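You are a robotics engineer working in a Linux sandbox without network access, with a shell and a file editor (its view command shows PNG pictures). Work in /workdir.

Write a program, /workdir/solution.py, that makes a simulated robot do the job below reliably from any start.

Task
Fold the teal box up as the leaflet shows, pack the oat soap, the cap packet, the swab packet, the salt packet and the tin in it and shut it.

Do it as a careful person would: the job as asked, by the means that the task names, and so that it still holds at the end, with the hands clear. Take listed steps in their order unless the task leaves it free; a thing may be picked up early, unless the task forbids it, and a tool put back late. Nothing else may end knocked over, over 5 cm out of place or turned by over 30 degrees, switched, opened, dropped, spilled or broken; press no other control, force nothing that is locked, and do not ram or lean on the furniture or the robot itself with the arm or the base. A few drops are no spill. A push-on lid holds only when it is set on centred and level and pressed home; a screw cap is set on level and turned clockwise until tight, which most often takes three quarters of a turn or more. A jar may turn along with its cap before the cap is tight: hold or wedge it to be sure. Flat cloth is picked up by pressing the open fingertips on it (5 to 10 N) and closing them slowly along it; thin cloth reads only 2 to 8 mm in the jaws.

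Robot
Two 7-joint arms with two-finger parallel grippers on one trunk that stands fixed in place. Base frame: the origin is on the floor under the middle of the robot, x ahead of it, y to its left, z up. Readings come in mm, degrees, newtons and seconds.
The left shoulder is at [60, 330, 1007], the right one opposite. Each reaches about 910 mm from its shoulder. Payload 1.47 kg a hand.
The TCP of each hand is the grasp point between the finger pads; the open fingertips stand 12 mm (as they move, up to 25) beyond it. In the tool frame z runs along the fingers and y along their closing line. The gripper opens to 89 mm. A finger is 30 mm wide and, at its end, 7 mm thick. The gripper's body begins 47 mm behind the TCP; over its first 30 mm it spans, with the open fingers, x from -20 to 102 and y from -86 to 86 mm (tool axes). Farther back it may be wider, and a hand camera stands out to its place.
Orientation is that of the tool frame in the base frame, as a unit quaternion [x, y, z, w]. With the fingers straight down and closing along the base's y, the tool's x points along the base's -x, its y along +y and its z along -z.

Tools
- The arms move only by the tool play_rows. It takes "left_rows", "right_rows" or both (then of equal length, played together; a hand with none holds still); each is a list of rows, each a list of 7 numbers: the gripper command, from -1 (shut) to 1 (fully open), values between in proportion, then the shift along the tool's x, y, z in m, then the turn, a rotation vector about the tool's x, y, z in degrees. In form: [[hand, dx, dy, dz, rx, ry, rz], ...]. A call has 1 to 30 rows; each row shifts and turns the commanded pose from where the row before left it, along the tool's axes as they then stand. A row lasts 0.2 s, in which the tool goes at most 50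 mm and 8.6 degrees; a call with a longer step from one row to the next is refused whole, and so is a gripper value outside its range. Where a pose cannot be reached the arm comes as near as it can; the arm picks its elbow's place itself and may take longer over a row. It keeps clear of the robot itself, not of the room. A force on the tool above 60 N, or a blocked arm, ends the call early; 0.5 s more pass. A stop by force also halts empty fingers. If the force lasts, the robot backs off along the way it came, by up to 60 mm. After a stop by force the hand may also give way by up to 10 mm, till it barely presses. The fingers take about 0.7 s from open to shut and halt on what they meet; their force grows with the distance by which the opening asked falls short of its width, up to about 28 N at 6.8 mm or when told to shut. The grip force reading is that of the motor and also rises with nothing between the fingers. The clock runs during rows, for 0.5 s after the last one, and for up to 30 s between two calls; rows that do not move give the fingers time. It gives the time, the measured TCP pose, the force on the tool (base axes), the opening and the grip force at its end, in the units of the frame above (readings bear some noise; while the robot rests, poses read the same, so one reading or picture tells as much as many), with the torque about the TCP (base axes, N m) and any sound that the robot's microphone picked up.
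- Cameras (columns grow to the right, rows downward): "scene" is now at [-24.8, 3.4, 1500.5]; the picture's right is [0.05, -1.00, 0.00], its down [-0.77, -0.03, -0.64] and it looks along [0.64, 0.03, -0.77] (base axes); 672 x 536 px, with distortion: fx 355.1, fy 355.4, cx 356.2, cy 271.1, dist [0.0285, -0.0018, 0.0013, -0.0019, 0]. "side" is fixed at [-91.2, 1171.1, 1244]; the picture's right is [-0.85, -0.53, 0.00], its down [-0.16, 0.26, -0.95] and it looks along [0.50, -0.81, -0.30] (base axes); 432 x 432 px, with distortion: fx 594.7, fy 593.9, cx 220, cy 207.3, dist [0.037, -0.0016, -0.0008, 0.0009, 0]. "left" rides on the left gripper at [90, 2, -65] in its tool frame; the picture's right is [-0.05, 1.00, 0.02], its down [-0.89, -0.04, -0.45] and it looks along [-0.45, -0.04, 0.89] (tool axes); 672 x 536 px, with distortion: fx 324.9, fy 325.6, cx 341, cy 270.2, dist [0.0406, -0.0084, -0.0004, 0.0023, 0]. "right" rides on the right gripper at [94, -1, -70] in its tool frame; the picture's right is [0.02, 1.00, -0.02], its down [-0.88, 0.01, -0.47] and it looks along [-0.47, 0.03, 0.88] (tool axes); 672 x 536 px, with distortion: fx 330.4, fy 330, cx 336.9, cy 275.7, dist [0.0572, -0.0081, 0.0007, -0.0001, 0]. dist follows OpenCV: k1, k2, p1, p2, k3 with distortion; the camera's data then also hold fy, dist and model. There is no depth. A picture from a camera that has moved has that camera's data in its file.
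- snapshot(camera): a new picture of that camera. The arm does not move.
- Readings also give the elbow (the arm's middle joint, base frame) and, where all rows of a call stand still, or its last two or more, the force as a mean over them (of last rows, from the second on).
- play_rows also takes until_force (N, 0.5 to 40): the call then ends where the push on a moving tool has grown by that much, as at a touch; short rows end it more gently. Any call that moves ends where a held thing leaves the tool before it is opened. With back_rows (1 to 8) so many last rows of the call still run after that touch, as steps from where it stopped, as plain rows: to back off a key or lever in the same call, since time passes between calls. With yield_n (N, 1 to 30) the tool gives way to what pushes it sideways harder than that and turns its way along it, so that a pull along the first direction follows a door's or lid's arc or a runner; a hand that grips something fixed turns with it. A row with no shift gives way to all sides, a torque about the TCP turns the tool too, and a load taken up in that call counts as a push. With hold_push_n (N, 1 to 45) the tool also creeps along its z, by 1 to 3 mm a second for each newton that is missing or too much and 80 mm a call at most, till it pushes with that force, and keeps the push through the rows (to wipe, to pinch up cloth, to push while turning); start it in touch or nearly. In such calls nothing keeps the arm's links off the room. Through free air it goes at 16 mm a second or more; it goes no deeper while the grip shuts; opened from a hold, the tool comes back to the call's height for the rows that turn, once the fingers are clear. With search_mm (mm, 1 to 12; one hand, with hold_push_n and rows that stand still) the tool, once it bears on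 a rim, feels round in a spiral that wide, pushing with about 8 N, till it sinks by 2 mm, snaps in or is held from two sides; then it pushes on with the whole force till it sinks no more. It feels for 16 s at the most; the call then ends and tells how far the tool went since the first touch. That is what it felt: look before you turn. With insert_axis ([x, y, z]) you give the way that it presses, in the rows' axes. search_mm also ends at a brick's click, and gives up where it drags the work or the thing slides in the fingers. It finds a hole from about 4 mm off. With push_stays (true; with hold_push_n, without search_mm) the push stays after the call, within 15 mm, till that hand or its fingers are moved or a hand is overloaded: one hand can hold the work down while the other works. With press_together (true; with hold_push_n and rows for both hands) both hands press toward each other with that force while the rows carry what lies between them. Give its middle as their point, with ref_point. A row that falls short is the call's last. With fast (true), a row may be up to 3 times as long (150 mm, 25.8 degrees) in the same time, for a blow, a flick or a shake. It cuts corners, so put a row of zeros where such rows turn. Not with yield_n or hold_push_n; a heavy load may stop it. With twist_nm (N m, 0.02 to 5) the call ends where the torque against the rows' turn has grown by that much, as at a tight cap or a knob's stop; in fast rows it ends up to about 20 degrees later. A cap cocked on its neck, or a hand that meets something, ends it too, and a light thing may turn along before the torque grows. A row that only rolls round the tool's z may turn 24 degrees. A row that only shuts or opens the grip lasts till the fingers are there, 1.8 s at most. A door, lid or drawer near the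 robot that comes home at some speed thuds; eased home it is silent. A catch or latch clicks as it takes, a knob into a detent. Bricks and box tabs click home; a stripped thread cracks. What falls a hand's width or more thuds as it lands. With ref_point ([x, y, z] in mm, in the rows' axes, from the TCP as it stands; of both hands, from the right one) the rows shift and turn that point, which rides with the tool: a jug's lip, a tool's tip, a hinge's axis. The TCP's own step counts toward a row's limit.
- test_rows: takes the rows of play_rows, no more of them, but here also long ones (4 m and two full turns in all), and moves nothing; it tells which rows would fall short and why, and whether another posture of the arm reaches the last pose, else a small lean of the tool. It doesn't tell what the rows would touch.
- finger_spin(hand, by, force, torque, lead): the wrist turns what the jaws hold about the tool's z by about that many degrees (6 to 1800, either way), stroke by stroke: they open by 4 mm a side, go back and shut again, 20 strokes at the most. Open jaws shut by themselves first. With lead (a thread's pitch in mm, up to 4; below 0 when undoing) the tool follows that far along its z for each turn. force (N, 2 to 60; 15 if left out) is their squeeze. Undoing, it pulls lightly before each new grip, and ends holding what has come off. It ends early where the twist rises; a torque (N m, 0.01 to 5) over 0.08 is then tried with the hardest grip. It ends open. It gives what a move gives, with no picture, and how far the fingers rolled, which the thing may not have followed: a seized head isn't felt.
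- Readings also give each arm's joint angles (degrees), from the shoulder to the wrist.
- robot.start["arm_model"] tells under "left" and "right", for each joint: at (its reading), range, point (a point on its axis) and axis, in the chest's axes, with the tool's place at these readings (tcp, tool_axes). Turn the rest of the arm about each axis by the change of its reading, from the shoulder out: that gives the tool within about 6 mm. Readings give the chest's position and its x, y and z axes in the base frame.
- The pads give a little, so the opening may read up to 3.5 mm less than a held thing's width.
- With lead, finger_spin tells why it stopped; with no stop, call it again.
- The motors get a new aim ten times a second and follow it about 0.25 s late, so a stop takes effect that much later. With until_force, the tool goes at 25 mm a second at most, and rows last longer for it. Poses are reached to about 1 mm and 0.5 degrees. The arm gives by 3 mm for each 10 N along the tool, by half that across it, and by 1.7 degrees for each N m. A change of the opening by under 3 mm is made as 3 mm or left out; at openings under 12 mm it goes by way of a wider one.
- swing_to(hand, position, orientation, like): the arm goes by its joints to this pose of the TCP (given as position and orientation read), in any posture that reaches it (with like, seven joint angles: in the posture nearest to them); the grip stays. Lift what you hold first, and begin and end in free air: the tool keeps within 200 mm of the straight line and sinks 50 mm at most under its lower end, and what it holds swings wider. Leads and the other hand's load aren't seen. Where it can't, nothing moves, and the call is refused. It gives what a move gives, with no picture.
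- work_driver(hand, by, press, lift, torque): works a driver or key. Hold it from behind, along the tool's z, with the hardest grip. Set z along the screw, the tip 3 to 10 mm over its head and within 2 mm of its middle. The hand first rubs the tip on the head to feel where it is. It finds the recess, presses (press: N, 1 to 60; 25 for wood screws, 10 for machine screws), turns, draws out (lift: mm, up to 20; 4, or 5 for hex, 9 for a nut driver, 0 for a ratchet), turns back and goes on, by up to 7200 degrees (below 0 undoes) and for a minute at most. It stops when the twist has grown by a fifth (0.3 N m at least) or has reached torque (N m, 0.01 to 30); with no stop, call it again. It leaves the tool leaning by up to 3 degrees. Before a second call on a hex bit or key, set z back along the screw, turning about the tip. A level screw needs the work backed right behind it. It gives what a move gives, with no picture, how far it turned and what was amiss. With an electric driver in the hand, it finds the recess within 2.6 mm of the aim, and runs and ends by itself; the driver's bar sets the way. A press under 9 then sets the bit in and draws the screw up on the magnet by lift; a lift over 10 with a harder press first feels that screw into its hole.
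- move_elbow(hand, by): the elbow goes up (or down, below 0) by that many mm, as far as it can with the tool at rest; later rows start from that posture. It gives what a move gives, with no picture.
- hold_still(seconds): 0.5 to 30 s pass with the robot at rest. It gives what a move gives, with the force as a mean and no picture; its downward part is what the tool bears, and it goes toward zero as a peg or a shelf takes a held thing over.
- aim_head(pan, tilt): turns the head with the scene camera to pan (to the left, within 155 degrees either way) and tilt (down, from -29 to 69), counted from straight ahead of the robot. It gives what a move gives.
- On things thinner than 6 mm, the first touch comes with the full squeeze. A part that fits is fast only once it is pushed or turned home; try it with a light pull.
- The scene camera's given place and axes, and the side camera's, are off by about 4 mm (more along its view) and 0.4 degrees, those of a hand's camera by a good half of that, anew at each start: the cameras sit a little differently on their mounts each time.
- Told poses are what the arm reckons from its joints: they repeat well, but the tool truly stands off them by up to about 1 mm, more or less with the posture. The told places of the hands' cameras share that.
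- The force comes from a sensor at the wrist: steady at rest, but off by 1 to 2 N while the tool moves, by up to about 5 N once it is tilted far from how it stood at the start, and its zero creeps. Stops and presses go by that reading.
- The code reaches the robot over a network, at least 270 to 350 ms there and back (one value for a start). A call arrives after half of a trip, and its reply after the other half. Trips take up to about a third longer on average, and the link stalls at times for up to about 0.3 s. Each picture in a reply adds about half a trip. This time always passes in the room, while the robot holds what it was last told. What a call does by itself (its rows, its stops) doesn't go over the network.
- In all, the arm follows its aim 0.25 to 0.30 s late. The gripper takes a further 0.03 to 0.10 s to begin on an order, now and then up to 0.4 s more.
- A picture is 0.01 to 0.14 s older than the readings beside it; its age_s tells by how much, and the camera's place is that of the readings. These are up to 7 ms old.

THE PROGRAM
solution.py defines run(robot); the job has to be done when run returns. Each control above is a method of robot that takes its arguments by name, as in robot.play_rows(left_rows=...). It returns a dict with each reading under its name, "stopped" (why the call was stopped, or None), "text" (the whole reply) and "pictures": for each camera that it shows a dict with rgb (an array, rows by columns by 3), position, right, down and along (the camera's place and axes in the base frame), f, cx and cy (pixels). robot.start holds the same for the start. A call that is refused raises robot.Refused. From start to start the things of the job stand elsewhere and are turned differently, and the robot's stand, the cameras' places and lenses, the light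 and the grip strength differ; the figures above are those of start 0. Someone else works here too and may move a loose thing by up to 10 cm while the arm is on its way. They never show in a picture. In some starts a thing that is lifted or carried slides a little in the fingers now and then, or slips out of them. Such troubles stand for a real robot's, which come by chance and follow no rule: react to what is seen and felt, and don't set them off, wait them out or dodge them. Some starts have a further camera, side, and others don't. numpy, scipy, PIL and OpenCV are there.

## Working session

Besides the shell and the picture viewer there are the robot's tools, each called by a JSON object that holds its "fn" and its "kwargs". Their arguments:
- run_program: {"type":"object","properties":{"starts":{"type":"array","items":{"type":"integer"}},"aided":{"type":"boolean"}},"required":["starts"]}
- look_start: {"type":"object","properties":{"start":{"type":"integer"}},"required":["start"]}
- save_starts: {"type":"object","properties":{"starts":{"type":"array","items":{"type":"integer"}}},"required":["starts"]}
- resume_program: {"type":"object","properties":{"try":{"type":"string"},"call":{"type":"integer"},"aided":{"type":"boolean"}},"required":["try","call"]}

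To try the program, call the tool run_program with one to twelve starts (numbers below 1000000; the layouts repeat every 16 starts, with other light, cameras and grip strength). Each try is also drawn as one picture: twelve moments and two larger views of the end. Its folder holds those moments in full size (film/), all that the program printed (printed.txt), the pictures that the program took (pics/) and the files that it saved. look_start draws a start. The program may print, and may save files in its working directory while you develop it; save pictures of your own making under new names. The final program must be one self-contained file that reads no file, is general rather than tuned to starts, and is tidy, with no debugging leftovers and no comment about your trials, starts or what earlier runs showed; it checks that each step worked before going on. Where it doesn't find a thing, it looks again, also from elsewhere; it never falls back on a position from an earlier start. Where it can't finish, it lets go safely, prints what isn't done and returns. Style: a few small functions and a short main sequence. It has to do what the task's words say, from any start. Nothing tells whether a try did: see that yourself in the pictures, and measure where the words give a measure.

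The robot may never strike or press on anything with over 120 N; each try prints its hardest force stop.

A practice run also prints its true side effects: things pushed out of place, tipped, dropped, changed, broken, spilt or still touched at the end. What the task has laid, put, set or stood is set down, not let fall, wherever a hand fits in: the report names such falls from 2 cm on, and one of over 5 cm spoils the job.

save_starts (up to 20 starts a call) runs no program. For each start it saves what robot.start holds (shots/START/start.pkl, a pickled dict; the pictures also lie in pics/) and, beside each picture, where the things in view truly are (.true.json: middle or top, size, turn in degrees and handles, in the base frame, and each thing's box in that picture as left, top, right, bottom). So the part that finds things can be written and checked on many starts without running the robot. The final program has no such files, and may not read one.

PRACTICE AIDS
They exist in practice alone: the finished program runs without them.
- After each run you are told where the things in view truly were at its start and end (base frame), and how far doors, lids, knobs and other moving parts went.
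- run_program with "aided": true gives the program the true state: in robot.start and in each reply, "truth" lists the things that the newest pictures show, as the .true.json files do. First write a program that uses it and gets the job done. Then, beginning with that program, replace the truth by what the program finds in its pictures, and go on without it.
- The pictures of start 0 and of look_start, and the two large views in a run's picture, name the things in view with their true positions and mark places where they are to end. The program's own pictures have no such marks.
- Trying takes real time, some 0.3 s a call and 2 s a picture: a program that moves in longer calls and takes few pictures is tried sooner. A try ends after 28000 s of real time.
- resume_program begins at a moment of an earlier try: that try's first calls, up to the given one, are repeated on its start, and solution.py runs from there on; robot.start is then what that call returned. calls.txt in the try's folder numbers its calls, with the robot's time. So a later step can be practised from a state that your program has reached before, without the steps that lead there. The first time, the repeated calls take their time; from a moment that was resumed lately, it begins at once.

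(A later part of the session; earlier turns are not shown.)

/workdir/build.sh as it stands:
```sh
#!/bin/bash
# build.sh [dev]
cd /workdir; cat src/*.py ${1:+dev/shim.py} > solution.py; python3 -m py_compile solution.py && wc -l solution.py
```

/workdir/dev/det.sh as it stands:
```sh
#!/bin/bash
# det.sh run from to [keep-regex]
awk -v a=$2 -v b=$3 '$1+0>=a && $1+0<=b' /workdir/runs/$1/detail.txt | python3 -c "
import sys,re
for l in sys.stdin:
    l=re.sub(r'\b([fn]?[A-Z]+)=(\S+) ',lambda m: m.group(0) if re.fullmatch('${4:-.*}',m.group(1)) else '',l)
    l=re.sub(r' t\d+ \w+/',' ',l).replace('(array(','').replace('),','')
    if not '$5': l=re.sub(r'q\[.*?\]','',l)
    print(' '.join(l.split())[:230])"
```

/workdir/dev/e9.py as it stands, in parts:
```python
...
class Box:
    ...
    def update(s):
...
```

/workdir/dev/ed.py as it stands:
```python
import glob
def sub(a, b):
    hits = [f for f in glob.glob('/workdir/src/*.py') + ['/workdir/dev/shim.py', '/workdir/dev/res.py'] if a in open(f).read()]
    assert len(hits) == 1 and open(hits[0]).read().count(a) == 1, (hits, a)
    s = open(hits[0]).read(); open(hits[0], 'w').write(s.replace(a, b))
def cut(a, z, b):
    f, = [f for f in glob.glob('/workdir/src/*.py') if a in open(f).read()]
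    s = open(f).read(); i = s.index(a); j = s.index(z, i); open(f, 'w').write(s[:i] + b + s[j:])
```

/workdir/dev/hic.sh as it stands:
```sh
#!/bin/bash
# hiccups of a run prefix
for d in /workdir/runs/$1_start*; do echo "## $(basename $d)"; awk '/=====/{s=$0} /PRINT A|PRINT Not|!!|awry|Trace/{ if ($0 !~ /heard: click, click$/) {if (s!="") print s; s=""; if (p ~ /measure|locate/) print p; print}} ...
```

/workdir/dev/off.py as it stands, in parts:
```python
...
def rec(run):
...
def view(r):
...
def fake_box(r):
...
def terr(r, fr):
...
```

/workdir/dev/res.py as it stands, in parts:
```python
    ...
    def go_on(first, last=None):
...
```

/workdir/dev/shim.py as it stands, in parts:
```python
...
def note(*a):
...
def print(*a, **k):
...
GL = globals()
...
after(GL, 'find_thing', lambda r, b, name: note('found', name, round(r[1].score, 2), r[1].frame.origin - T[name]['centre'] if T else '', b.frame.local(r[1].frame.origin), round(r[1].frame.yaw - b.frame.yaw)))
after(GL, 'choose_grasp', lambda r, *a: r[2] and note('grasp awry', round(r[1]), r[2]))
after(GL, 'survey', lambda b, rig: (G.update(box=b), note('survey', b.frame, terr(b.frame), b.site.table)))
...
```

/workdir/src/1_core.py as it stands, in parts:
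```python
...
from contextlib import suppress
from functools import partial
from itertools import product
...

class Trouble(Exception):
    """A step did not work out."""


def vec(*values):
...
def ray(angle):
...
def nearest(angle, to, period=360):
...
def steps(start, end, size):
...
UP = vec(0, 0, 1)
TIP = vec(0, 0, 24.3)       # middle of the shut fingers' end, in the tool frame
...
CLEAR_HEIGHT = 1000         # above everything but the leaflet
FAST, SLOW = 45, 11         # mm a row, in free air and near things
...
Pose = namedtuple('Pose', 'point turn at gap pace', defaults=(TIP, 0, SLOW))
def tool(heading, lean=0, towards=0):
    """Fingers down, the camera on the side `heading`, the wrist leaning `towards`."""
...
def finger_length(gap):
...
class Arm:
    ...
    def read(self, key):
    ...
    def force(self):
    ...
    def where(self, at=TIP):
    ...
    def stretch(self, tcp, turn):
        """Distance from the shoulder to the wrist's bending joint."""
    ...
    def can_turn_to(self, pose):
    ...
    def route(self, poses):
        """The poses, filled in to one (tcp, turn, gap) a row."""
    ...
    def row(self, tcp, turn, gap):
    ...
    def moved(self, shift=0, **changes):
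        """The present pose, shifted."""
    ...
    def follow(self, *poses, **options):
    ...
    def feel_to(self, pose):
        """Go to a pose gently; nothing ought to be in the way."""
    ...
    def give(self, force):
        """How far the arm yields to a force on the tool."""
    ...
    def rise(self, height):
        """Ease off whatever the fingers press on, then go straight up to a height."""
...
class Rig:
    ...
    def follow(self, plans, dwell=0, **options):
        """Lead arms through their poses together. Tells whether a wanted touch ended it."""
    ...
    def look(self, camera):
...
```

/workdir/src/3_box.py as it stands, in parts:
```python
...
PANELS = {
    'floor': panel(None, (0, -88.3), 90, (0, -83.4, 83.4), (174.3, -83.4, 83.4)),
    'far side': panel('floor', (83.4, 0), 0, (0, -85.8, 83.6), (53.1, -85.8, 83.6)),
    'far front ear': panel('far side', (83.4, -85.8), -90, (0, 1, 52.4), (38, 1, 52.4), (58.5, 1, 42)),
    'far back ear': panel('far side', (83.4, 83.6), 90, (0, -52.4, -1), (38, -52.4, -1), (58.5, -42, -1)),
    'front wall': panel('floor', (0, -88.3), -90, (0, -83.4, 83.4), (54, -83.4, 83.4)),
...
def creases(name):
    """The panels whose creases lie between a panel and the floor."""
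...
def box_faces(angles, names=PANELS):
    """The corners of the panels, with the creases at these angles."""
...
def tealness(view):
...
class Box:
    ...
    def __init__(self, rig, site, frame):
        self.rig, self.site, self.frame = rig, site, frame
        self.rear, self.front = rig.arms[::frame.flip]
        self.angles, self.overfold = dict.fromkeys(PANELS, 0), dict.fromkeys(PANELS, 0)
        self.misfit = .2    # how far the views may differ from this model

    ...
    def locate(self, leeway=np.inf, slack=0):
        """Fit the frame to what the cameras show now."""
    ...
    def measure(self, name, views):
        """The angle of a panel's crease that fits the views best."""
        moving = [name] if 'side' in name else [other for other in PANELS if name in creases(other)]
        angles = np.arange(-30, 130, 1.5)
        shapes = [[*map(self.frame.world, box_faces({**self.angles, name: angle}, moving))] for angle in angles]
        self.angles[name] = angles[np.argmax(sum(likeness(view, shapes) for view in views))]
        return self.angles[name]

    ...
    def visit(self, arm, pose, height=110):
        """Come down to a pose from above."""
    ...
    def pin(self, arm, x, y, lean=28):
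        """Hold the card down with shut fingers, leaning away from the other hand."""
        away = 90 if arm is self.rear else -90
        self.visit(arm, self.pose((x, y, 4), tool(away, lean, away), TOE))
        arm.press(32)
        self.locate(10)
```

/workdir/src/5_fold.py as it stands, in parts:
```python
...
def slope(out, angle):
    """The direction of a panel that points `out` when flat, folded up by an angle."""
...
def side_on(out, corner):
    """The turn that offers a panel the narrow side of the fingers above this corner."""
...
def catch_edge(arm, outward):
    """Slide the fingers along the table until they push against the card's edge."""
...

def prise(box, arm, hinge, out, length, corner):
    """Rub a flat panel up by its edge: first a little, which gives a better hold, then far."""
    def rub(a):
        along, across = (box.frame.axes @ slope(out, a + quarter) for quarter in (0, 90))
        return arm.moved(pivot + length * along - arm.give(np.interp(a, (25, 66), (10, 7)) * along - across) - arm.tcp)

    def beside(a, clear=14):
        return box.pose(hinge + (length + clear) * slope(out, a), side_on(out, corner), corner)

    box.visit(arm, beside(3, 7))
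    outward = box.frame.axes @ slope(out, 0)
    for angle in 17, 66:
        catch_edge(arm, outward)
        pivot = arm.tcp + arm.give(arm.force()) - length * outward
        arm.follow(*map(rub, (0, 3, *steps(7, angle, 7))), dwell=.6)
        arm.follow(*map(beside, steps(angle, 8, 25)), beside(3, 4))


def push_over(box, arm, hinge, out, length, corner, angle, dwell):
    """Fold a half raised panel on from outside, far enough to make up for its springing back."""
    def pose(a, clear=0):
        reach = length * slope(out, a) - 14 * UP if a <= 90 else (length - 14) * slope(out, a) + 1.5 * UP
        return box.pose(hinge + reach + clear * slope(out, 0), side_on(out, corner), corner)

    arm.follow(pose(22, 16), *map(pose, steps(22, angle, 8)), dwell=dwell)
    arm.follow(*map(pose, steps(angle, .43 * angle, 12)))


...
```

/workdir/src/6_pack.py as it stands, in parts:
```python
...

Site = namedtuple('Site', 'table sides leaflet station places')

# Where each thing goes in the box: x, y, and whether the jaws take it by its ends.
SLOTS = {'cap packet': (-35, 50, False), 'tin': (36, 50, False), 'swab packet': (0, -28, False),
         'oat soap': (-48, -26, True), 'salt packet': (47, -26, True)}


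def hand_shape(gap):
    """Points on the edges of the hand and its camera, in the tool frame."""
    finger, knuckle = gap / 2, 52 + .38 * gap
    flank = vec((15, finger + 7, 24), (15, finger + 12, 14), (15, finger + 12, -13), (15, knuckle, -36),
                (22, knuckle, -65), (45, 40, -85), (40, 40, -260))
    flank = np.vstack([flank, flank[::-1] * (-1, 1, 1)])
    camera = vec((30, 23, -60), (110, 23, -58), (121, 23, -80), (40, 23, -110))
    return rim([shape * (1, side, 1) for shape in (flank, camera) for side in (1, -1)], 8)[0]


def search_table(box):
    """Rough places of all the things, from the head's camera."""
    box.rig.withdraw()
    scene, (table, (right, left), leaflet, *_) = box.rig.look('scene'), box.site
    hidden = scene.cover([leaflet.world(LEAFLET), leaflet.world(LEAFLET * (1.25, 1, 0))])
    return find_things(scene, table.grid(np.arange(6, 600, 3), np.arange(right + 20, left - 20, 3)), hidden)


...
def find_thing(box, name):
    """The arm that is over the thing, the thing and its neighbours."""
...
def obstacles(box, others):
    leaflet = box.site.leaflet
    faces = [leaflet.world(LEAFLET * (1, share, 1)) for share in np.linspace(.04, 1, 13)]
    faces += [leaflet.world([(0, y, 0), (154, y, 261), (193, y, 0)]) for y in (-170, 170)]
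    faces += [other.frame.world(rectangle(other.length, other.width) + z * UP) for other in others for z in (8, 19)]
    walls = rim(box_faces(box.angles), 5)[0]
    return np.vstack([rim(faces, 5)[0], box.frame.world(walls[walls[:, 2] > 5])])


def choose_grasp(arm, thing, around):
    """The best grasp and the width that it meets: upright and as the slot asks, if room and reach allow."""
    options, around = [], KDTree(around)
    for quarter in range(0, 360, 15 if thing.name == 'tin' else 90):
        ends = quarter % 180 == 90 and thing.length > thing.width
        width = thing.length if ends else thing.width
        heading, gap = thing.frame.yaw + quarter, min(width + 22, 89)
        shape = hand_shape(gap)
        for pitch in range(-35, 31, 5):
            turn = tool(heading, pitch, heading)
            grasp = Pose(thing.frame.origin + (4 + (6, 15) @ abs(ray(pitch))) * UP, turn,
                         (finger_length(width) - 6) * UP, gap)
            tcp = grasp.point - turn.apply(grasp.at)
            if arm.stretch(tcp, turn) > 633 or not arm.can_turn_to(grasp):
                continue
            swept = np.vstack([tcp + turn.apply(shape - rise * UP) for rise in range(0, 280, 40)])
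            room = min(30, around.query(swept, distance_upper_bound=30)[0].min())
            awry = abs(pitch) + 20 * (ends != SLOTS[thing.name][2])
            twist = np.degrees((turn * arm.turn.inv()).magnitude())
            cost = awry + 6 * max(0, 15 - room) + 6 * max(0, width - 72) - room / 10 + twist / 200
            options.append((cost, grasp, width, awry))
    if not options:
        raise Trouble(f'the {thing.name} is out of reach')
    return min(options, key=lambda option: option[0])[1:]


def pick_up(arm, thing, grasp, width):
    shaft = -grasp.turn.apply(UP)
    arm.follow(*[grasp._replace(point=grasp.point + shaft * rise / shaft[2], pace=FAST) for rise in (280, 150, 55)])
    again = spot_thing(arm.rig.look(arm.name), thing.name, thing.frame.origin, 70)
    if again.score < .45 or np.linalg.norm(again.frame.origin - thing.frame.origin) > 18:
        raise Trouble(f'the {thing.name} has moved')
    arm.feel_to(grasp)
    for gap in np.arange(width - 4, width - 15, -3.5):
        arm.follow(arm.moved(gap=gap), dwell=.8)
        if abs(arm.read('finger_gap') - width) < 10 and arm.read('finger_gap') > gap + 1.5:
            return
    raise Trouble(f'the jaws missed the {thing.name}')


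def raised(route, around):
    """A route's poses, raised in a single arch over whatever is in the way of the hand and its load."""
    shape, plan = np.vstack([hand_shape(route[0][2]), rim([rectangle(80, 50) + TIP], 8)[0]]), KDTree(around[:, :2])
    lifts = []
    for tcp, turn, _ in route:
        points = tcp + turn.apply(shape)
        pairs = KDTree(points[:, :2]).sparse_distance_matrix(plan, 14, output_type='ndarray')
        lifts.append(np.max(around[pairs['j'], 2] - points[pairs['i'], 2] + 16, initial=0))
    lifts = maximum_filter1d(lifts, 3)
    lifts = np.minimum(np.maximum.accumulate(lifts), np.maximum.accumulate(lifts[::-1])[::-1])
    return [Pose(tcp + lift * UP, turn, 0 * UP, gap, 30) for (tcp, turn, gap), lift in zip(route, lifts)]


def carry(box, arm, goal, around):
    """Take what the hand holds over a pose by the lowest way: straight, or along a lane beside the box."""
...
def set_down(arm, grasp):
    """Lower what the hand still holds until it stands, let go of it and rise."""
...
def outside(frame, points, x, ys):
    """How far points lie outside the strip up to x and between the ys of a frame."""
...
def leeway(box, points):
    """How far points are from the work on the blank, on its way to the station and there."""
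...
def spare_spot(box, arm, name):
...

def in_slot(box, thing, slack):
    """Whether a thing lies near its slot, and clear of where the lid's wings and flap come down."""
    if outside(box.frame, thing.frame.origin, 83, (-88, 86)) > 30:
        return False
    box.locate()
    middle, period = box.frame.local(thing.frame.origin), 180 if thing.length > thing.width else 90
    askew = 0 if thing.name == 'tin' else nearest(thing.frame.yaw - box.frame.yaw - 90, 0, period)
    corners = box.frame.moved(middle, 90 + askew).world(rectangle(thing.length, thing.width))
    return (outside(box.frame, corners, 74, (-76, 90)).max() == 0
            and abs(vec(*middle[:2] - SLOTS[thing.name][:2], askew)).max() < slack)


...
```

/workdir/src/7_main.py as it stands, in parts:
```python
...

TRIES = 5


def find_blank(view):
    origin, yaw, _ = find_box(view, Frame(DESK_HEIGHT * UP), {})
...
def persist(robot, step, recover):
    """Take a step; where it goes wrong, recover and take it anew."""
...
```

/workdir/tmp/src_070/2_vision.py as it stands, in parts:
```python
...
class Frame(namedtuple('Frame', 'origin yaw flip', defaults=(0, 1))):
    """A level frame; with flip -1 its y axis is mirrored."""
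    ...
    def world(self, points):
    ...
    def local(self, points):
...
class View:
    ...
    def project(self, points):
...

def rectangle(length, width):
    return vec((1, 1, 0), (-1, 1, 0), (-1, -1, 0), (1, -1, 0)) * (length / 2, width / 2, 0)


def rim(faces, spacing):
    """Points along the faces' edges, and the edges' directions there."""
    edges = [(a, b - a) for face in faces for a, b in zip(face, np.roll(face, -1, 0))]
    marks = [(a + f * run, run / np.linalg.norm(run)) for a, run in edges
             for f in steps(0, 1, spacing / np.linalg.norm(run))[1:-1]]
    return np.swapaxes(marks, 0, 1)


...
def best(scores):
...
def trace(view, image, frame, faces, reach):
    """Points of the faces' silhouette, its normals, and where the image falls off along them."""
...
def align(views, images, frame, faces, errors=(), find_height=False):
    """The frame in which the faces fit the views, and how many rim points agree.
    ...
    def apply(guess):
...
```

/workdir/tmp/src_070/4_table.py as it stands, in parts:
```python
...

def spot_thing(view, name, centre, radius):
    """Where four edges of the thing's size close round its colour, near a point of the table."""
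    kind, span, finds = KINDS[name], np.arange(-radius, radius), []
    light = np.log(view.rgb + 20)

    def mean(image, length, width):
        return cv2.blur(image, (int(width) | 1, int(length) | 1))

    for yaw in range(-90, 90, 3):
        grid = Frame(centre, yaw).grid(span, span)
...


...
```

```bash
cd /workdir && dev/det.sh 071_start199 331 333 'BW|LID' q| cut -c1-130;dev/det.sh 071_start199 362 363 'BW|LID' q| cut -c1-130; dev/det.sh 071_start207 321 323 'FW|WT|IW'; sed -n '/^\[323/,/^\[375/p' runs/071_start207/log.txt | cut -c1-130; grep -h -B1 -A3 'grasp awry 74' runs/071_start207/log.txt | cut -c1-150;  grep -h 'measure.*wing' runs/071*/log.txt | sed -E 's/.*measure (\w+) wing (\S+) .*(fW=\S+)( FL=\S+)?.*( nW=\S+)/\1 \2 \3\4\5/' | grep FL | tr '\n' ';'
```

```text
331 rise R [ 0.1 -85.5 109.9] F[-0.3 -0.3 0.2] g0 q[18, 6, -2, 127, 0, 48, 100] [-1.1, 1.6, -0. ] -0.4, 0)
332 visit R [-55.4 249. 82.6] F[ 1.4 -1. -0.3] g0 q[30, 20, 17, 120, 36, 26, 100] [-1.1, 1.6, -0. ] -0.4, 0)
333 feel_to R [-55. 248.6 7.6] F[ 1.3 -0.7 0. ] g0 q[29, 31, 20, 120, 41, 17, 92] [-1.1, 1.6, -0. ] -0.4, 0)
362 visit R [-55.7 249.3 86. ] F[ 1.1 -0.8 0.4] g0 q[28, 20, 20, 120, 34, 26, 101] [-0.8, 0.9, -0. ] -0.5, 0)
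363 feel_to R [-55.5 248.8 9.8] F[ 1.4 -0.8 0.2] g0 q[27, 31, 22, 120, 38, 17, 93] [-0.8, 0.9, -0. ] -0.5, 0)
321 visit R [ -1.1 -99.3 116.6] F[ 0.1 -0.9 0.1] g80 FW=52 WT=53 IW=30 [ 0.5, 3.9, -0.1] -0.7, 0)
322 feel_to R [ -1.8 -99.7 42.4] F[ 0.1 -1.5 1. ] g80 FW=50 WT=53 IW=31 [ 0.5, 3.9, -0.1] -0.7, 0)
323 roll_over R [ -1. -76.6 17.4] F[ 0. -0.1 0.9] g28 FW=88 WT=55 IW=96 [ 0.6, 1.9, -0.1] -0.7, 0)
[323 t685]   !! ['persist', 'roll_over'] stopped in row 30 (right hand): the held thing left the tool; the commanded pose is now t
[323 t685] PRINT A step went wrong: stopped in row 30 (right hand): the held thing left the tool; the commanded pose is now the me
[341 t714] locate 0.0 778 [-1.5  1.4] -0.0 err [-0.8  2.6 -0.1] 0.3 0
[341 t714] measure front wall 54.0 | fS=88 fFE=89 FW=52 WT=37 IW=62 nFE=90
[341 t714] measure wall top 69.0 | fS=88 fFE=89 FW=52 WT=37 IW=62 nFE=90
[341 t714] measure inner wall 25.5 | fS=88 fFE=89 FW=52 WT=37 IW=62 nFE=90
[344 t714] locate 0.0 795 [-0.3  0. ] -0.1 err [-0.5  2.6 -0.1] 0.4 0
[351 t725] locate 0.0 800 [-0.   0.2] 0.0 err [-0.5  2.5 -0.1] 0.4 0
[359 t742] locate 0.0 585 [ 0.1 -1.6] -0.1 err [ 0.4  4.1 -0.1] 0.5 0
[374 t786] measure front wall 93.0 | fS=90 fBE=89 FW=90 WT=75 IW=104 nS=90 nFE=90 nBE=90
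[378 t799]   !! ['press_home', 'bear'] heard: click, click
[378 t799] ===== fold_up far wing
[389 t825] locate 0.0 398 [-0.5  2.6] -0.2 err [-0.1  1.5 -0.1] -0.3 0
[408 t857] locate 0.25 375 [ 0.3 -1.2] 0.3 err [-0.4  2.7 -0.1] 0.4 0
[415 t876] measure far wing 97.5 | fS=89 fBE=89 fW=95 nS=90 nBE=90
[415 t876] ===== fold_up near wing
[425 t896] locate 0.0 510 [-0.6  1.7] 0.1 err [-0.7  0.9 -0.1] 0.3 0
[445 t930] locate 0.37 328 [ 0.3 -3.6] -0.4 err [-0.   4.6 -0.1] -0.3 0
[452 t948] measure near wing 97.5 | fS=89 fBE=89 fW=95 nS=90 nBE=90 nW=96
[452 t948] ===== fold_up flap
[462 t967] locate 0.0 617 [-0.7  0.7] -0.0 err [-0.3  3.8 -0.1] -0.3 0
[479 t994] PRINT A step went wrong: the fingers did not catch the edge of the card. | fS=89 fBE=89 fW=95 nS=90 nBE=90 nW=96 ['fold
[497 t1027] locate 0.0 853 [0.1 1.4] 0.6 err [-0.3  1.8 -0.1] 0.1 0
[497 t1027] measure back wall 0.0 | fFE=90 FW=90 WT=88 IW=91 fW=95 FL=2 nFE=90 nW=96
[497 t1027] measure lid 0.0 | fFE=90 FW=90 WT=88 IW=91 fW=95 FL=2 nFE=90 nW=96
[497 t1027] measure flap 6.0 | fFE=90 FW=90 WT=88 IW=91 fW=95 FL=2 nFE=90 nW=96
[500 t1027] locate 0.0 866 [-0.1 -0.1] -0.0 err [-0.2  1.8 -0.1] 0.2 0
[507 t1039] locate 0.0 860 [ 0.  -0.2] -0.0 err [-0.2  2.1 -0.1] 0.2 0
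[515 t1056] locate 0.04 484 [ 0.8 -1.6] 0.0 err [-1.   3.7 -0.1] 0.1 0
[532 t1082] PRINT A step went wrong: the fingers did not catch the edge of the card. | fS=89 fBE=89 fW=95 nS=90 nBE=90 nW=96 ['fol
[550 t1117] locate 0.0 835 [3.2 1.5] 0.5 err [-0.3  1.9 -0.1] -0.4 0
[550 t1117] measure back wall 0.0 | fFE=90 FW=90 WT=88 IW=91 fW=95 FL=3 nFE=90 nW=96
[550 t1117] measure lid 0.0 | fFE=90 FW=90 WT=88 IW=91 fW=95 FL=3 nFE=90 nW=96
[550 t1117] measure flap 7.5 | fFE=90 FW=90 WT=88 IW=91 fW=95 FL=3 nFE=90 nW=96
[553 t1117] locate 0.0 837 [-0.1  0.1] -0.0 err [-0.3  1.9 -0.1] -0.4 0
[560 t1130] locate 0.0 841 [ 0.1 -0.1] 0.1 err [-0.3  1.9 -0.1] -0.4 0
[567 t1145] locate 0.03 484 [ 0.4 -2. ] 0.0 err [-0.8  4.  -0.1] -0.4 0
[583 t1172] locate 0.16 394 [ 0.5 -1. ] 0.1 err [-1.2  3.9 -0.1] 0.5 0
[589 t1184] measure flap 49.5 | fS=89 fBE=89 fW=95 FL=53 nS=90 nBE=90 nW=96
[589 t1184] ===== touch_up far wing
[599 t1202] locate 0.0 867 [-1.3  1.1] -0.0 err [ 0.2  2.8 -0.1] 0.5 0
[599 t1202] measure far wing 94.5 | fFE=90 FW=90 WT=88 IW=91 fW=95 FL=53 nFE=90 nW=96
[599 t1202] ===== touch_up near wing
[606 t1208] locate 0.0 856 [-0.1 -0. ] 0.0 err [ 0.3  2.8 -0.1] 0.5 0
[606 t1208] measure near wing 114.0 | fFE=90 FW=90 WT=88 IW=91 fW=95 FL=53 nFE=90 nW=96
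[606 t1208] ===== swing_up back wall
[616 t1224] locate 0.0 805 [-0.3 -1. ] 0.1 err [ 0.6  3.8 -0.1] 0.4 0
[637 t1282] locate 0.08 757 [-1.2  2.8] 0.1 err [-0.2  1.9 -0.1] 0.3 0
[637 t1282] measure back wall 31.5 | fFE=90 FW=90 WT=88 IW=91 fW=95 FL=53 nFE=90 nW=96
[637 t1282] ===== pack cap packet
[643 t1295] found cap packet 0.94 [ 0.6 -2.3 -8.7] [ 262.8 -259.9   -0.8] -60
[658 t1331] found cap packet 0.98 [  1.5  -1.6 -10.7] [-36.5  47.1  -0.8] 0
[661 t1331] locate 0.0 596 [-3.2 -2.4] 1.2 err [-0.9  4.1 -0.1] -0.9 0
[661 t1331] ===== pack tin
[665 t1341] found tin 0.94 [ 0.8 -2.2 -9.7] [  61.9 -321.2   -0.8] -4
[680 t1378] found tin 0.96 [  1.   -0.4 -11.7] [38.3 52.  -0.8] -46
[683 t1378] locate 0.0 653 [-2.2 -0.1] -0.9 err [ 2.2  4.3 -0.1] 0.0 0
[683 t1378] ===== pack swab packet
[689 t1392] found swab packet 0.9 [-0.2  0.9 -8.7] [330.3 513.1  -0.8] 39
[689 t1392] grasp awry 74 45
[703 t1424] found swab packet 0.94 [-0.5  0.2 -8.7] [174.6 517.2  -0.8] 39
[720 t1467] found swab packet 0.84 [  1.2  -0.4 -10.7] [ -2.9 -29.7  -0.8] 90
[723 t1467] locate 0.0 640 [-0.7 -0.4] -0.0 err [ 2.8  4.7 -0.1] 0.1 0
[723 t1467] ===== pack oat soap
[729 t1482] found oat soap 0.81 [ 2.  -1.6 -8.7] [  3.5 513.7  -0.8] 45
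[746 t1530] found oat soap 0.9 [ -0.4   0.1 -10.7] [-49.1 -26.3  -0.8] 90
[749 t1530] locate 0.0 570 [ 0.9 -1.6] 0.4 err [ 3.1  4.3 -0.1] -0.3 0
[749 t1530] ===== pack salt packet
[753 t1541] found salt packet 0.91 [ 2.7 -2.3 -8.7] [ 146.5 -431.8   -0.8] -24
[767 t1576] found salt packet 0.96 [ -0.9  -0.4 -10.7] [ 50.9 -31.1  -0.8] 90
[770 t1576] locate 0.0 650 [ 3.4 -2.2] -1.1 err [ 0.7  4.6 -0.1] -0.2 0
[770 t1576] ===== check_on cap packet
[774 t1584] found cap packet 0.98 [  0.3  -1.7 -10.7] [-33.2  50.6  -0.8] 1
[777 t1584] locate 0.0 599 [0.4 0.3] 0.7 err [ 0.3  4.3 -0.1] -0.9 0
[777 t1584] ===== check_on tin
[781 t1593] found tin 0.96 [  1.1  -0.5 -11.7] [38.8 52.7 -0.8] -39
[784 t1593] locate 0.0 654 [-1.9  0.2] -0.9 err [ 2.1  4.1 -0.1] 0.0 0
[784 t1593] ===== check_on swab packet
[788 t1602] found swab packet 0.83 [  1.   -0.5 -10.7] [ -2.6 -30.   -0.8] 91
[791 t1602] locate 0.0 605 [-0.9 -0.5] -0.0 err [ 3.   4.7 -0.1] 0.1 0
[791 t1602] ===== check_on oat soap
[795 t1610] found oat soap 0.9 [ -0.6  -2.  -10.7] [-49.7 -26.3  -0.8] 91
[798 t1610] locate 0.0 536 [-0.4 -0.3] 0.2 err [ 3.3  4.9 -0.1] -0.2 0
[798 t1610] ===== check_on salt packet
[802 t1619] found salt packet 0.96 [  0.1  -0.6 -10.7] [ 51.6 -27.7  -0.8] 88
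[805 t1619] locate 0.0 656 [2.2 0.3] 0.0 err [ 1.2  4.7 -0.1] -0.2 0
[805 t1619] ===== look_over box
[812 t1630] locate 0.07 731 [0.8 2.7] -0.0 err [ 0.3  2.  -0.1] -0.1 0
[812 t1630] ===== shut lid
[823 t1646] locate 0.1 736 [-0.5 -1.2] 0.4 err [ 0.8  3.1 -0.1] -0.6 0
[843 t1708] locate 0.01 1019 [-1.8  2.8] -0.1 err [ 2.6  0.3 -0.1] -0.5 0
[843 t1708] measure lid 93.0 | fFE=90 FW=90 WT=88 IW=92 LID=94 fW=95 FL=86 nFE=90 nW=96
[843 t1708] PRINT The box is folded, packed and shut. | fFE=90 FW=90 WT=88 IW=92 LID=94 fW=95 FL=86 nFE=90 nW=96 
[850 t1722] END fFE=90 FW=90 WT=88 IW=92 LID=94 fW=95 FL=86 nFE=90 nW=96
[689 t1392] found swab packet 0.9 [-0.2  0.9 -8.7] [330.3 513.1  -0.8] 39
[689 t1392] grasp awry 74 45
[703 t1424] found swab packet 0.94 [-0.5  0.2 -8.7] [174.6 517.2  -0.8] 39
[720 t1467] found swab packet 0.84 [  1.2  -0.4 -10.7] [ -2.9 -29.7  -0.8] 90
[723 t1467] locate 0.0 640 [-0.7 -0.4] -0.0 err [ 2.8  4.7 -0.1] 0.1 0
far 99.0 fW=95 FL=50 nW=95;near 99.0 fW=95 FL=50 nW=95;far 94.5 fW=95 FL=50 nW=94;near 126.0 fW=95 FL=50 nW=94;far 99.0 fW=95 FL=51 nW=94;near 96.0 fW=95 FL=51 nW=94;far 99.0 fW=95 FL=52 nW=95;near 97.5 fW=95 FL=52 nW=95;far 100.5 fW=96 FL=49 nW=96;near 97.5 fW=96 FL=49 nW=96;far 94.5 fW=95 FL=53 nW=96;near 114.0 fW=95 FL=53 nW=96;
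```

```bash
cd /workdir && for d in runs/071_start*; do echo $d $(grep survey.Frame $d/log.txt | sed -E 's/.*flip=-?1\) \(array\((.*)\), (.*), 0\) Frame.*/\1/'); grep -E 'locate' $d/log.txt | sed -E 's/.*err \[ *(\S+) +(\S+) .*/\2/' | tr '\n' ' ' | cut -c1-190; echo; done; python3 - <<'E'
exec(open('/workdir/dev/off.py').read())
R=rec('071_start207')
for n in (460,768,821,357):
    A=[r for r in R if n<=r['n']<=n+2 and r['who'][0]=='locate']; b=fake_box(A[0]); F=box_faces(b.angles)
    for r in A:
        v=view(r); fr,ag=align([v],[tealness(v)],b.frame,F); print(n,r['cam'],ag,terr(r,fr))
print(R[0]['E'])
E
```

```text
runs/071_start193 [-0.5, 1. , -1.1]
0.5 2.6 2.5 1.3 1. 1.7 2.6 0.4 1. 1.1 1.1 0.7 0.5 0.8 0.8 -0. 1.8 0.5 3.2 1.8 3.7 2.4 2.2 1.8 1.8 3.8 2.1 3. 3.1 3.4 3.2 2.1 2.1 2.2 3.4 3. 3.3 3.4 3.4 3.4 2.1 1.8 3.3 0.2 

runs/071_start198 [ 0.2, -0.9, 0.3]
-1. 0.9 -0.8 -0.7 -0.4 0.4 0.2 0.4 1.1 0.1 0.7 0.1 0.3 -0.4 0.2 0.6 0.4 2.6 0.2 0.5 0.5 0.7 -0.1 -7.6 [527 t1113] PRINT A step went wrong: the box is not as expected. | fS=90 fBE=89 FW=90 WT

runs/071_start199 [-0.1, 0.6, -0. ]
0.5 1.6 -0.2 0.7 0.9 1.6 1.4 0.3 1.4 0.7 0.7 0.9 0.4 2.1 2. 2.9 3.2 2.6 1.4 1.7 2.2 0.9 3. 2.6 2.9 1.8 2.5 2.4 2.4 2.6 2.4 2.7 0.8 2.1 -0.9 

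runs/071_start202 [-0.5, 0.7, -0.3]
0.7 2. 0.9 1.1 0.6 0.9 1.8 0.2 1. 0.2 1.2 0.9 1.7 1.3 3.7 2.1 2. 3.5 1.1 1.1 1.5 1.7 1.3 0.9 0.4 0.6 1.1 1. 1. 1.2 2.7 -0.4 

runs/071_start205 [-0.9, 1. , -0.1]
1. 1.4 1.3 0.3 0.3 1. 0.5 -0.1 0.8 0.1 1.3 0.7 1. 0.8 1.2 1.2 1.2 1.7 1.1 0.6 1.1 1.3 0.5 0.6 0.7 0.8 0.5 1.2 1.2 1.3 1. 1.6 0.9 1. 1.2 1.3 1.4 1.2 1.3 0.1 

runs/071_start207 [ 0.4, 1.6, -0.1]
1.2 2.4 1.3 0.4 0.5 1.9 1.4 0.8 0.6 0.8 0.7 0.1 1.8 2.6 2.6 2.5 4.1 1.5 2.7 0.9 4.6 3.8 1.8 1.8 2.1 3.7 1.9 1.9 1.9 4. 3.9 2.8 2.8 3.8 1.9 4.1 4.3 4.7 4.3 4.6 4.3 4.1 4.7 4.9 4.7 2. 3.1 0.3 

460 scene 409 [-0.6  4.1 -0.3]
460 left 236 [-0.3  0.7 -0.4]
768 scene 445 [ 0.3  3.9 -0.8]
768 left 0 [ 4.2  2.4 -1.3]
768 right 247 [2.6 5.  0.4]
821 scene 472 [ 0.7  3.8 -0.8]
821 left 179 [-1.7  5.6 -0.8]
821 right 131 [ 1.2  2.9 -0.5]
357 scene 407 [0.5 3.3 0.5]
357 right 212 [-0.9  4.8  0.8]
{'left': array([-1.5, -1.1,  1.6,  0.1,  0. , -0. , -0. ]), 'right': array([ 2. ,  2.4, -0.9,  0.1,  0. ,  0. , -0. ]), 'scene': array([-0.4,  0.4,  0.5, -0.2,  0. , -0.1, -0. ])}
```

```bash
cd /workdir && cat > tmp/m.py <<'E'
exec(open('/workdir/dev/off.py').read())
def align1(views, images, frame, faces, swell=True, raw=False):
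    def mis(g):
        fr=frame.moved(g[:3]*(1,1,0),g[3])
        return np.concatenate([((v.project(fr.world(p))-f)*n).sum(1)-s*swell for v,(p,n,f),s in zip(views,traces,g[4:])])
    g=np.zeros(4+len(views))
    for reach in 16,8,4,2.5:
        ims=images
        if raw and reach<3:
            ims=[]
            for v in views:
                t=v.rgb@np.float32((-1,.6,.4)); ims.append((t+15)/(np.percentile(t,99)+16))
        traces=[trace(v,i,frame,faces,reach) for v,i in zip(views,ims)]
        g=least_squares(lambda g: np.r_[np.arctan(mis(g)),.05*g[:4],g[4:]],np.r_[0,0,0,0,g[4:]],method='lm',ftol=1e-5).x
        frame=frame.moved(g[:3]*(1,1,0),g[3])
    return frame,g[4]
for s in sys.argv[1:]:
    R=rec(s); E=[]
    for i,r in enumerate(R):
        if r['cam']=='scene' and r['who'][0]=='locate':
            A=[r]+[x for x in R[i+1:i+3] if x['who'][0]=='locate' and x['cam']!='scene']
            V=[*map(view,A)]; b=fake_box(r)
            if abs(terr(A[-1],b.frame)).max()>8 or (i%2 and r['n']>480): continue
            F=box_faces(b.angles); I=[*map(tealness,V)]; row=[]
            for k in (0,0),(1,0),(0,1),(1,1):
                fr,sw=align1(V,I,b.frame,F,*k); row.append([*terr(A[-1],fr),sw])
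            E.append(row)
    E=np.array(E); print(s,len(E),'mean',*E.mean(0),'\n    sd',*E.std(0)[:,:3],flush=True)
E
python3 tmp/m.py 071_start207 071_start199 071_start205 070_start0 > tmp/o1 & python3 tmp/m.py 071_start193 071_start202 071_start198 070_start7; wait; cat tmp/o1
```

```text
071_start193 34 mean [0.2 1.8 0.  0. ] [0.4 2.1 0.  0.1] [0.6 1.9 0.1 0. ] [ 0.5  2.   0.1 -0.3] 
    sd [0.8 1.  0.3] [0.9 1.3 0.3] [1.  1.1 0.3] [0.9 1.1 0.3]
071_start202 30 mean [0.2 1.3 0.1 0. ] [0.4 1.5 0.1 0.1] [0.3 1.4 0.1 0. ] [ 0.2  1.5  0.1 -0. ] 
    sd [0.8 0.8 0.2] [0.7 0.7 0.2] [0.7 0.8 0.2] [0.7 0.7 0.2]
071_start198 31 mean [ 0.8  0.3 -0.1  0. ] [ 0.5  0.6 -0.   0.1] [ 0.7  0.5 -0.1  0. ] [ 0.5  0.7 -0.   0. ] 
    sd [0.8 0.7 0.5] [0.8 0.8 0.4] [0.7 0.7 0.5] [0.7 0.9 0.4]
070_start7 18 mean [ 1.6  1.2 -0.2  0. ] [ 1.5  1.3 -0.   0. ] [ 2.   1.2 -0.1  0. ] [ 1.5  1.3 -0.  -0.5] 
    sd [0.5 1.  0.3] [0.7 0.7 0.3] [0.5 1.1 0.3] [0.7 0.7 0.2]
071_start207 39 mean [0.3 2.6 0.  0. ] [ 0.3  2.8 -0.   0.1] [0.4 2.6 0.  0. ] [ 0.2  2.8 -0.  -0.1] 
    sd [1.2 1.5 0.4] [1.3 1.5 0.4] [1.1 1.6 0.4] [1.2 1.5 0.4]
071_start199 32 mean [-0.6  1.7 -0.4  0. ] [-0.8  2.2 -0.5 -0. ] [-0.3  1.9 -0.3  0. ] [-0.9  2.2 -0.5 -0.3] 
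    sd [0.6 0.9 0.3] [0.9 1.1 0.3] [0.5 1.1 0.3] [0.9 1.  0.3]
071_start205 34 mean [-0.6  1.  -0.3  0. ] [-0.5  1.4 -0.4  0.1] [-0.6  1.  -0.4  0. ] [-0.6  1.5 -0.4  0. ] 
    sd [0.9 0.4 0.3] [1.  0.7 0.3] [0.9 0.4 0.3] [1.  0.8 0.3]
070_start0 28 mean [1.5 0.2 0.  0. ] [ 1.3  0.4  0.  -0.1] [2.  0.5 0.1 0. ] [ 1.4  0.5  0.1 -0.4] 
    sd [0.6 0.6 0.3] [1.  0.6 0.2] [0.8 0.7 0.3] [0.7 0.5 0.2]
```

```bash
cd /workdir && python3 - <<'E'
exec(open('/workdir/dev/ed.py').read())
sub("""        moving = [name] if 'side' in name else [other for other in PANELS if name in creases(other)]
        angles = np.arange(-30, 130, 1.5)""","""        moving = [other for other in PANELS if other == name or name in creases(other) and self.angles[other] > -10]
        angles = np.arange(-30, 109, 1.5)""")
sub("self.pose((x, y, 4), tool(away","self.pose((x, y, 8), tool(away")
cut('def prise(','def push_over','''def prise(box, arm, hinge, out, length, corner):
    """Rub a flat panel up by its edge: first a little, which gives a better hold, then far."""
    def rub(a):
        along, across = (box.frame.axes @ slope(out, a + quarter) for quarter in (0, 90))
        push = np.interp(a, (25, 66), (10, 7)) * along - across
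        return arm.moved(pivot + length * along - arm.give(push) - arm.tcp)

    def beside(a, clear=14):
        return box.pose(hinge + (length + clear) * slope(out, a), side_on(out, corner), corner)

    box.visit(arm, beside(3, 9))
    outward = box.frame.axes @ slope(out, 0)
    for angle in 17, 66:
        catch_edge(arm, outward)
        pivot = arm.tcp + arm.give(arm.force()) - length * outward
        hinge = hinge + ((arm.where(corner) - box.frame.world(hinge)) @ outward - length) * slope(out, 0)
        arm.follow(*map(rub, (0, 3, *steps(7, angle, 7))), dwell=.6)
        arm.follow(*map(beside, steps(angle, 8, 25)), beside(3, 5))


''')
cut('def hand_shape','def search_table','''@cache
def hand_shape(gap):
    """Points on the edges of the hand and its camera, in the tool frame."""
    finger, knuckle = gap / 2, 52 + .38 * gap
    flank = vec((15, finger + 7, 24), (15, finger + 12, 14), (15, finger + 15, -28), (15, knuckle, -36),
                (22, knuckle, -65), (45, 40, -85), (40, 40, -260))
    flank = np.vstack([flank, flank[::-1] * (-1, 1, 1)])
    camera = vec((30, 23, -60), (110, 23, -58), (121, 23, -80), (40, 23, -110))
    return rim([shape * (1, side, 1) for shape in (flank, camera) for side in (1, -1)], 8)[0]


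''')
sub("from functools import partial","from functools import cache, partial")
cut('def choose_grasp','def raised','''def choose_grasp(arm, thing, around):
    """The best grasp: upright, wide open and as the slot asks, if room and reach allow."""
    styles = [(pitch, 22, 0, 4) for pitch in range(-35, 31, 5)] + [(0, 13, aside, 10) for aside in (-8, 0, 8)]
    grasps, around = [], KDTree(around)
    for quarter, (pitch, play, aside, height) in product(range(0, 360, 15 if thing.name == 'tin' else 90), styles):
        ends = quarter % 180 == 90 and thing.length > thing.width
        width, heading = thing.length if ends else thing.width, thing.frame.yaw + quarter
        pose = Pose(thing.frame.origin + (height + (6, 15) @ abs(ray(pitch))) * UP, tool(heading, pitch, heading),
                    vec(aside, 0, finger_length(width) - 6), min(width + play, 89))
        tcp = pose.point - pose.turn.apply(pose.at)
        if arm.stretch(tcp, pose.turn) > 633 or not arm.can_turn_to(pose):
            continue
        swept = np.vstack([hand_shape(width - 10), *[hand_shape(pose.gap) - rise * UP for rise in range(0, 280, 40)]])
        room = min(30, around.query(tcp + pose.turn.apply(swept), distance_upper_bound=30)[0].min())
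        awry = abs(pitch) + 20 * (ends != SLOTS[thing.name][2])
        cost = (awry + height + abs(aside) + np.interp(room, (0, 5, 15, 30), (250, 60, 2, 0)) + 6 * max(0, width - 72)
                + (pose.turn * arm.turn.inv()).magnitude() / 3.5)
        grasps.append(Grasp(cost, pose, width, awry, room))
    if not grasps:
        raise Trouble(f'the {thing.name} is out of reach')
    return min(grasps, key=lambda grasp: grasp.cost)


def pick_up(arm, thing, pose, width):
    shaft = -pose.turn.apply(UP)
    arm.follow(*[pose._replace(point=pose.point + shaft * rise / shaft[2], pace=FAST) for rise in (280, 150, 60)])
    again = spot_thing(arm.rig.look(arm.name), thing.name, thing.frame.origin, 70)
    if again.score < .45 or np.linalg.norm(again.frame.origin - thing.frame.origin) > 18:
        raise Trouble(f'the {thing.name} has moved')
    arm.feel_to(pose)
    for gap in np.arange(width - 4, width - 15, -3.5):
        arm.follow(arm.moved(gap=gap), dwell=.8)
        if abs(arm.read('finger_gap') - width) < 10 and arm.read('finger_gap') > gap + 1.5:
            return
    raise Trouble(f'the jaws missed the {thing.name}')


''')
sub("Site = namedtuple('Site', 'table sides leaflet station places')\n","Site = namedtuple('Site', 'table sides leaflet station places')\nGrasp = namedtuple('Grasp', 'cost pose width awry room')\n")
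sub("'oat soap': (-48, -26, True), 'salt packet': (47, -26, True)","'oat soap': (-46, -26, True), 'salt packet': (45, -26, True)")
sub("        self.misfit = .2 ","        self.packed = {}    # the things in it, in its own frame\n        self.misfit = .2 ")
f='/workdir/src/6_pack.py'; s=open(f).read(); s=s[:s.index('def in_slot')]+'''def free_slot(box, thing):
    """The place and heading nearest to a thing's slot at which it fits in, along with the fingers."""
    *slot, ends = SLOTS[thing.name]
    grid = Frame(0 * UP).grid(np.arange(-120, 120), np.arange(-120, 120))
    taken = 10. * (abs(grid).max(2) > 78)
    for other in box.packed.values():
        taken += outside(other.frame, grid, other.length / 2, (-other.width / 2, other.width / 2)) == 0
    held, free = (thing.length, thing.width) if ends else (thing.width, thing.length)
    size, detour = (int(held) + 33, int(free) + 8), np.linalg.norm(grid[..., :2] - slot, axis=2)
    turned, *spot = best([3000 * cv2.blur(taken, size) + detour + 25 * (not ends),
                          3000 * cv2.blur(taken, size[::-1]) + detour + 25 * ends])
    return grid[tuple(spot)], -90 * turned


def move_thing(box, arm, thing, around, grasp, slot=None):
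    """Take a thing to a slot or, if there is none or the grasp is not fit for it, to a spare spot."""
    pose = grasp.pose
    if slot and not grasp.awry:
        goal = box.pose(slot[0], tool(slot[1]), pose.at)
    else:
        goal = pose._replace(point=spare_spot(box, arm, thing.name))
    try:
        pick_up(arm, thing, pose, grasp.width)
        carry(box, arm, goal, around)
    finally:
        box.site.places[thing.name] = vec(*arm.where(pose.at)[:2], box.site.table.origin[2])
        set_down(arm, pose)


def clear_away(box, name):
    for _ in range(TRIES):
        arm, thing, others = find_thing(box, name)
        if leeway(box, thing.frame.origin) > 50:
            return
        around = obstacles(box, others)
        move_thing(box, arm, thing, around, choose_grasp(arm, thing, around))
    raise Trouble(f'the {name} is still in the way')


def pack(box, name, slack=9):
    """Move a thing until it is seen in the box, clear of where the lid's wings and flap come down."""
    box.packed.pop(name, None)
    for _ in range(TRIES):
        arm, thing, others = find_thing(box, name)
        if outside(box.frame, thing.frame.origin, 83, (-88, 86)) < 100:
            box.locate()
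        around = obstacles(box, others)
        grasp, slot = choose_grasp(arm, thing, around), free_slot(box, thing)
        seat = Frame(box.frame.local(thing.frame.origin), box.frame.flip * (thing.frame.yaw - box.frame.yaw))
        astray = abs(vec(*seat.origin - slot[0], nearest(seat.yaw, 0, 90) * (name != 'tin'))).max()
        jutting = outside(box.frame, thing.frame.world(footprint(thing)), 76, (-77, 88)).max()
        if jutting < 8 * (grasp.room < 2) or not jutting and (astray < slack or grasp.room < 6):
            box.packed[name] = thing._replace(frame=seat)
            return
        move_thing(box, arm, thing, around, grasp, slot)
    raise Trouble(f'the {name} is not in its place')


def check_on(box, name):
    pack(box, name, np.inf)
'''
open(f,'w').write(s)
sub("other.frame.world(rectangle(other.length, other.width) + z * UP)","other.frame.world(footprint(other) + z * UP)")
sub('''def spot_thing(view''','''def footprint(thing):
    if thing.name == 'tin':
        return vec(*[(*ray(angle), 0) for angle in range(0, 360, 45)]) * thing.width / 2
    return vec((1, 1, 0), (-1, 1, 0), (-1, -1, 0), (1, -1, 0)) * (thing.length / 2, thing.width / 2, 0)


def spot_thing(view''')
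cut("def rectangle(","def rim(","")
sub("    shape, plan = np.vstack([hand_shape(route[0][2]), rim([rectangle(80, 50) + TIP], 8)[0]]), KDTree(around[:, :2])\n","    load = Frame(TIP).grid(range(-40, 41, 10), (-25, 0, 25)).reshape(-1, 3)\n    shape, plan = np.vstack([hand_shape(route[0][2]), load]), KDTree(around[:, :2])\n")
sub("TRIES = 5\n\n\n","")
sub('''class Trouble(Exception):''','''TRIES = 5


class Trouble(Exception):''')
sub('''as Rot


TRIES''','''as Rot

TRIES''')
sub("lambda r, *a: r[2] and note('grasp awry', round(r[1]), r[2]))","lambda r, *a: G.update(gr=r))\nafter(GL, 'free_slot', lambda r, *a: G.update(sl=r))\n_mt = move_thing\ndef move_thing(b, arm, t, ar, g, slot=None):\n    if g.awry or g.room < 12: note('grasp awry', round(g.width), g.awry, 'room', round(g.room, 1), g.pose.at, round(g.pose.gap))\n    if slot: note('slot', *slot)\n    _mt(b, arm, t, ar, g, slot)")
E
sed -i '/unused local/d' dev/lint.py; cat dev/lint.py; python3 --version
```

```text
import ast,builtins,glob,symtable
src=''.join(open(f).read() for f in sorted(glob.glob('/workdir/src/*.py')))
top=symtable.symtable(src,'s','exec'); G={s.get_name() for s in top.get_symbols() if s.is_assigned() or s.is_imported() or s.is_namespace()}
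used=set()
def walk(t):
    for s in t.get_symbols():
        if s.is_referenced() and (s.is_global() or t is top): used.add(s.get_name())
    for c in t.get_children(): walk(c)
walk(top)
print('undefined',used-G-set(dir(builtins)),'unused',G-used)
print('long',[i+1 for i,l in enumerate(src.split('\n')) if len(l)>120])
Python 3.13.15
```

```bash
cd /workdir; grep -m1 'pack cap' runs/071_start202/log.txt; cat > tmp/c.py <<'E'
def stage(name, x, y, h):
    arm, thing, others = find_thing(box, name); around = obstacles(box, others); g = choose_grasp(arm, thing, around)
    pick_up(arm, thing, g.pose, g.width); carry(box, arm, box.pose((x, y, 0), tool(h), g.pose.at), around)
    box.site.places[name] = vec(*arm.where(g.pose.at)[:2], box.site.table.origin[2])
    arm.follow(arm.moved(gap=arm.gap + 14), dwell=1); arm.rise(CLEAR_HEIGHT); rig.look(arm.name)
    t = T[name]; note('DROPPED', name, box.frame.local(vec(*t['centre'])), t.get('yaw'), t.get('tilt'), terr(box.frame))
    persist(robot, partial(pack, box, name), partial(resume, box, name))
stage('cap packet', 50, 40, -70)
stage('tin', 70, 50, -60)
stage('swab packet', 76, -28, -90)
stage('oat soap', -46, -68, 0)
stage('salt packet', 100, -26, -30)
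go_on('check_on cap packet')
E
python3 dev/res.py 071_start202 $(grep -m1 'pack cap' runs/071_start202/log.txt | sed -E 's/\[([0-9]+).*/\1/') tmp/c.py; python3 dev/lint.py
```

```text
[485 t1052] ===== pack cap packet
1390 solution.py
undefined set() unused {'mirrored', 'run'}
long [114, 188, 795, 796, 1264]Traceback (most recent call last):
  File "/workdir/dev/res.py", line 21, in <module>
    P = plan(box); N = [f'{f.__name__} {n}' for f, n in P]
                           ^
NameError: name 'f' is not defined
```

```bash
cd /workdir && sed -i "s/N = \[f'{f.__name__} {n}' for f, n in P\]/N = [f.__name__ + ' ' + n for f, n in P]/" dev/res.py && python3 dev/res.py 071_start202 485 tmp/c.py && python3 -m py_compile solution.py
```

```text
1390 solution.py
```

{"fn": "resume_program", "kwargs": {"try": "071_start202", "call": 485, "aided": true}}

```text
start 202: the program ran to its end; ended at 1180 s after 65 calls; force stops 0; side effects: guest cap was dropped, not set down; picture: runs/072_start202/film.png
truly, at the start (base frame, mm): teal box middle [622.0, -184.0, 745.0], turned 43.0 degrees; oat soap middle [512.0, -521.0, 754.0], turned 0.0 degrees; teal box inside top [621.0, -183.0, 746.0], turned 43.0 degrees; cap packet middle [481.0, -383.0, 753.0], turned -131.0 degrees; swab packet middle [717.0, 244.0, 754.0], turned -178.0 degrees; salt packet middle [537.0, -452.0, 755.0], turned -37.0 degrees; tin middle [617.0, 216.0, 754.0], turned 167.0 degrees; teal box lid flap middle [397.0, 59.0, 745.0], turned to -0.0 degrees (shut 90.0, open 0.0); teal box right lid wing middle [541.0, 53.0, 745.0], turned to 0.0 degrees (shut 90.0, open 0.0); teal box lid middle [469.0, -19.0, 745.0], turned to -0.0 degrees (shut 90.0, open 0.0); teal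 box left side middle [541.0, -259.0, 745.0], turned to -0.0 degrees (shut 90.0, open 0.0); teal box left lid wing middle [392.0, -85.0, 745.0], turned to 0.0 degrees (shut 90.0, open 0.0); teal box left back ear middle [464.0, -175.0, 745.0], turned to 0.0 degrees (shut 90.0, open 0.0); teal box back wall middle [544.0, -100.0, 745.0], turned to -0.0 degrees (shut 90.0, open 0.0); teal box right back ear middle [626.0, -26.0, 745.0], turned to 0.0 degrees (shut 90.0, open 0.0); teal box left front ear middle [619.0, -342.0, 745.0], turned to -0.0 degrees (shut 90.0, open 0.0)
truly, at the end (base frame, mm): teal box middle [679.0, -315.0, 745.0], turned 83.0 degrees; oat soap middle [512.0, -521.0, 754.0], turned 0.0 degrees; teal box inside top [677.0, -315.0, 746.0], turned 83.0 degrees; cap packet middle [653.0, -254.0, 755.0], turned -97.0 degrees; swab packet middle [745.0, 405.0, 754.0], turned -177.0 degrees; salt packet middle [575.0, -640.0, 755.0], turned -36.0 degrees; tin middle [627.0, 349.0, 754.0], turned 166.0 degrees; teal box lid flap middle [396.0, -281.0, 875.0], turned to 50.9 degrees (shut 90.0, open 0.0); teal box left lid wing middle [470.0, -369.0, 833.0], turned to 94.6 degrees (shut 90.0, open 0.0); teal box lid middle [473.0, -290.0, 812.0], turned to -1.3 degrees (shut 90.0, open 0.0); teal box right lid wing middle [489.0, -213.0, 833.0], turned to 94.8 degrees (shut 90.0, open 0.0); teal box back wall middle [569.0, -302.0, 759.0], turned to 29.9 degrees (shut 90.0, open 0.0); teal box left back ear middle [587.0, -359.0, 772.0], turned to 88.6 degrees (shut 90.0, open 0.0); teal box right back ear middle [601.0, -251.0, 772.0], turned to 89.6 degrees (shut 90.0, open 0.0); teal box left side middle [669.0, -398.0, 772.0], turned to 90.5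 degrees (shut 90.0, open 0.0)
truly, parts that move: teal box lid flap turns from 90 (shut) to 0 (open) degrees: -0 at the start, -0 to 98 on the way, 50.9 at the end; teal box right lid wing turns from 90 (shut) to 0 (open) degrees: 0 at the start, 0 to 162.6 on the way, 94.8 at the end; teal box lid turns from 90 (shut) to 0 (open) degrees: -0 at the start, -2.7 to 10.3 on the way, -1.3 at the end; teal box left side turns from 90 (shut) to 0 (open) degrees: -0 at the start, -0 to 154.5 on the way, 90.5 at the end; teal box left lid wing turns from 90 (shut) to 0 (open) degrees: 0 at the start, 0 to 161.9 on the way, 94.6 at the end; teal box left back ear turns from 90 (shut) to 0 (open) degrees: 0 at the start, -47 to 156.1 on the way, 88.6 at the end; teal box back wall turns from 90 (shut) to 0 (open) degrees: -0 at the start, -1.4 to 31.7 on the way, 29.9 at the end; teal box right back ear turns from 90 (shut) to 0 (open) degrees: 0 at the start, -27.7 to 156.7 on the way, 89.6 at the end
A step went wrong: the box is not as expected.
A step went wrong: it found no way there; nothing moved.
A step went wrong: it found no way there; nothing moved.
A step went wrong: it found no way there; nothing moved.
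A step went wrong: it found no way there; nothing moved.
```

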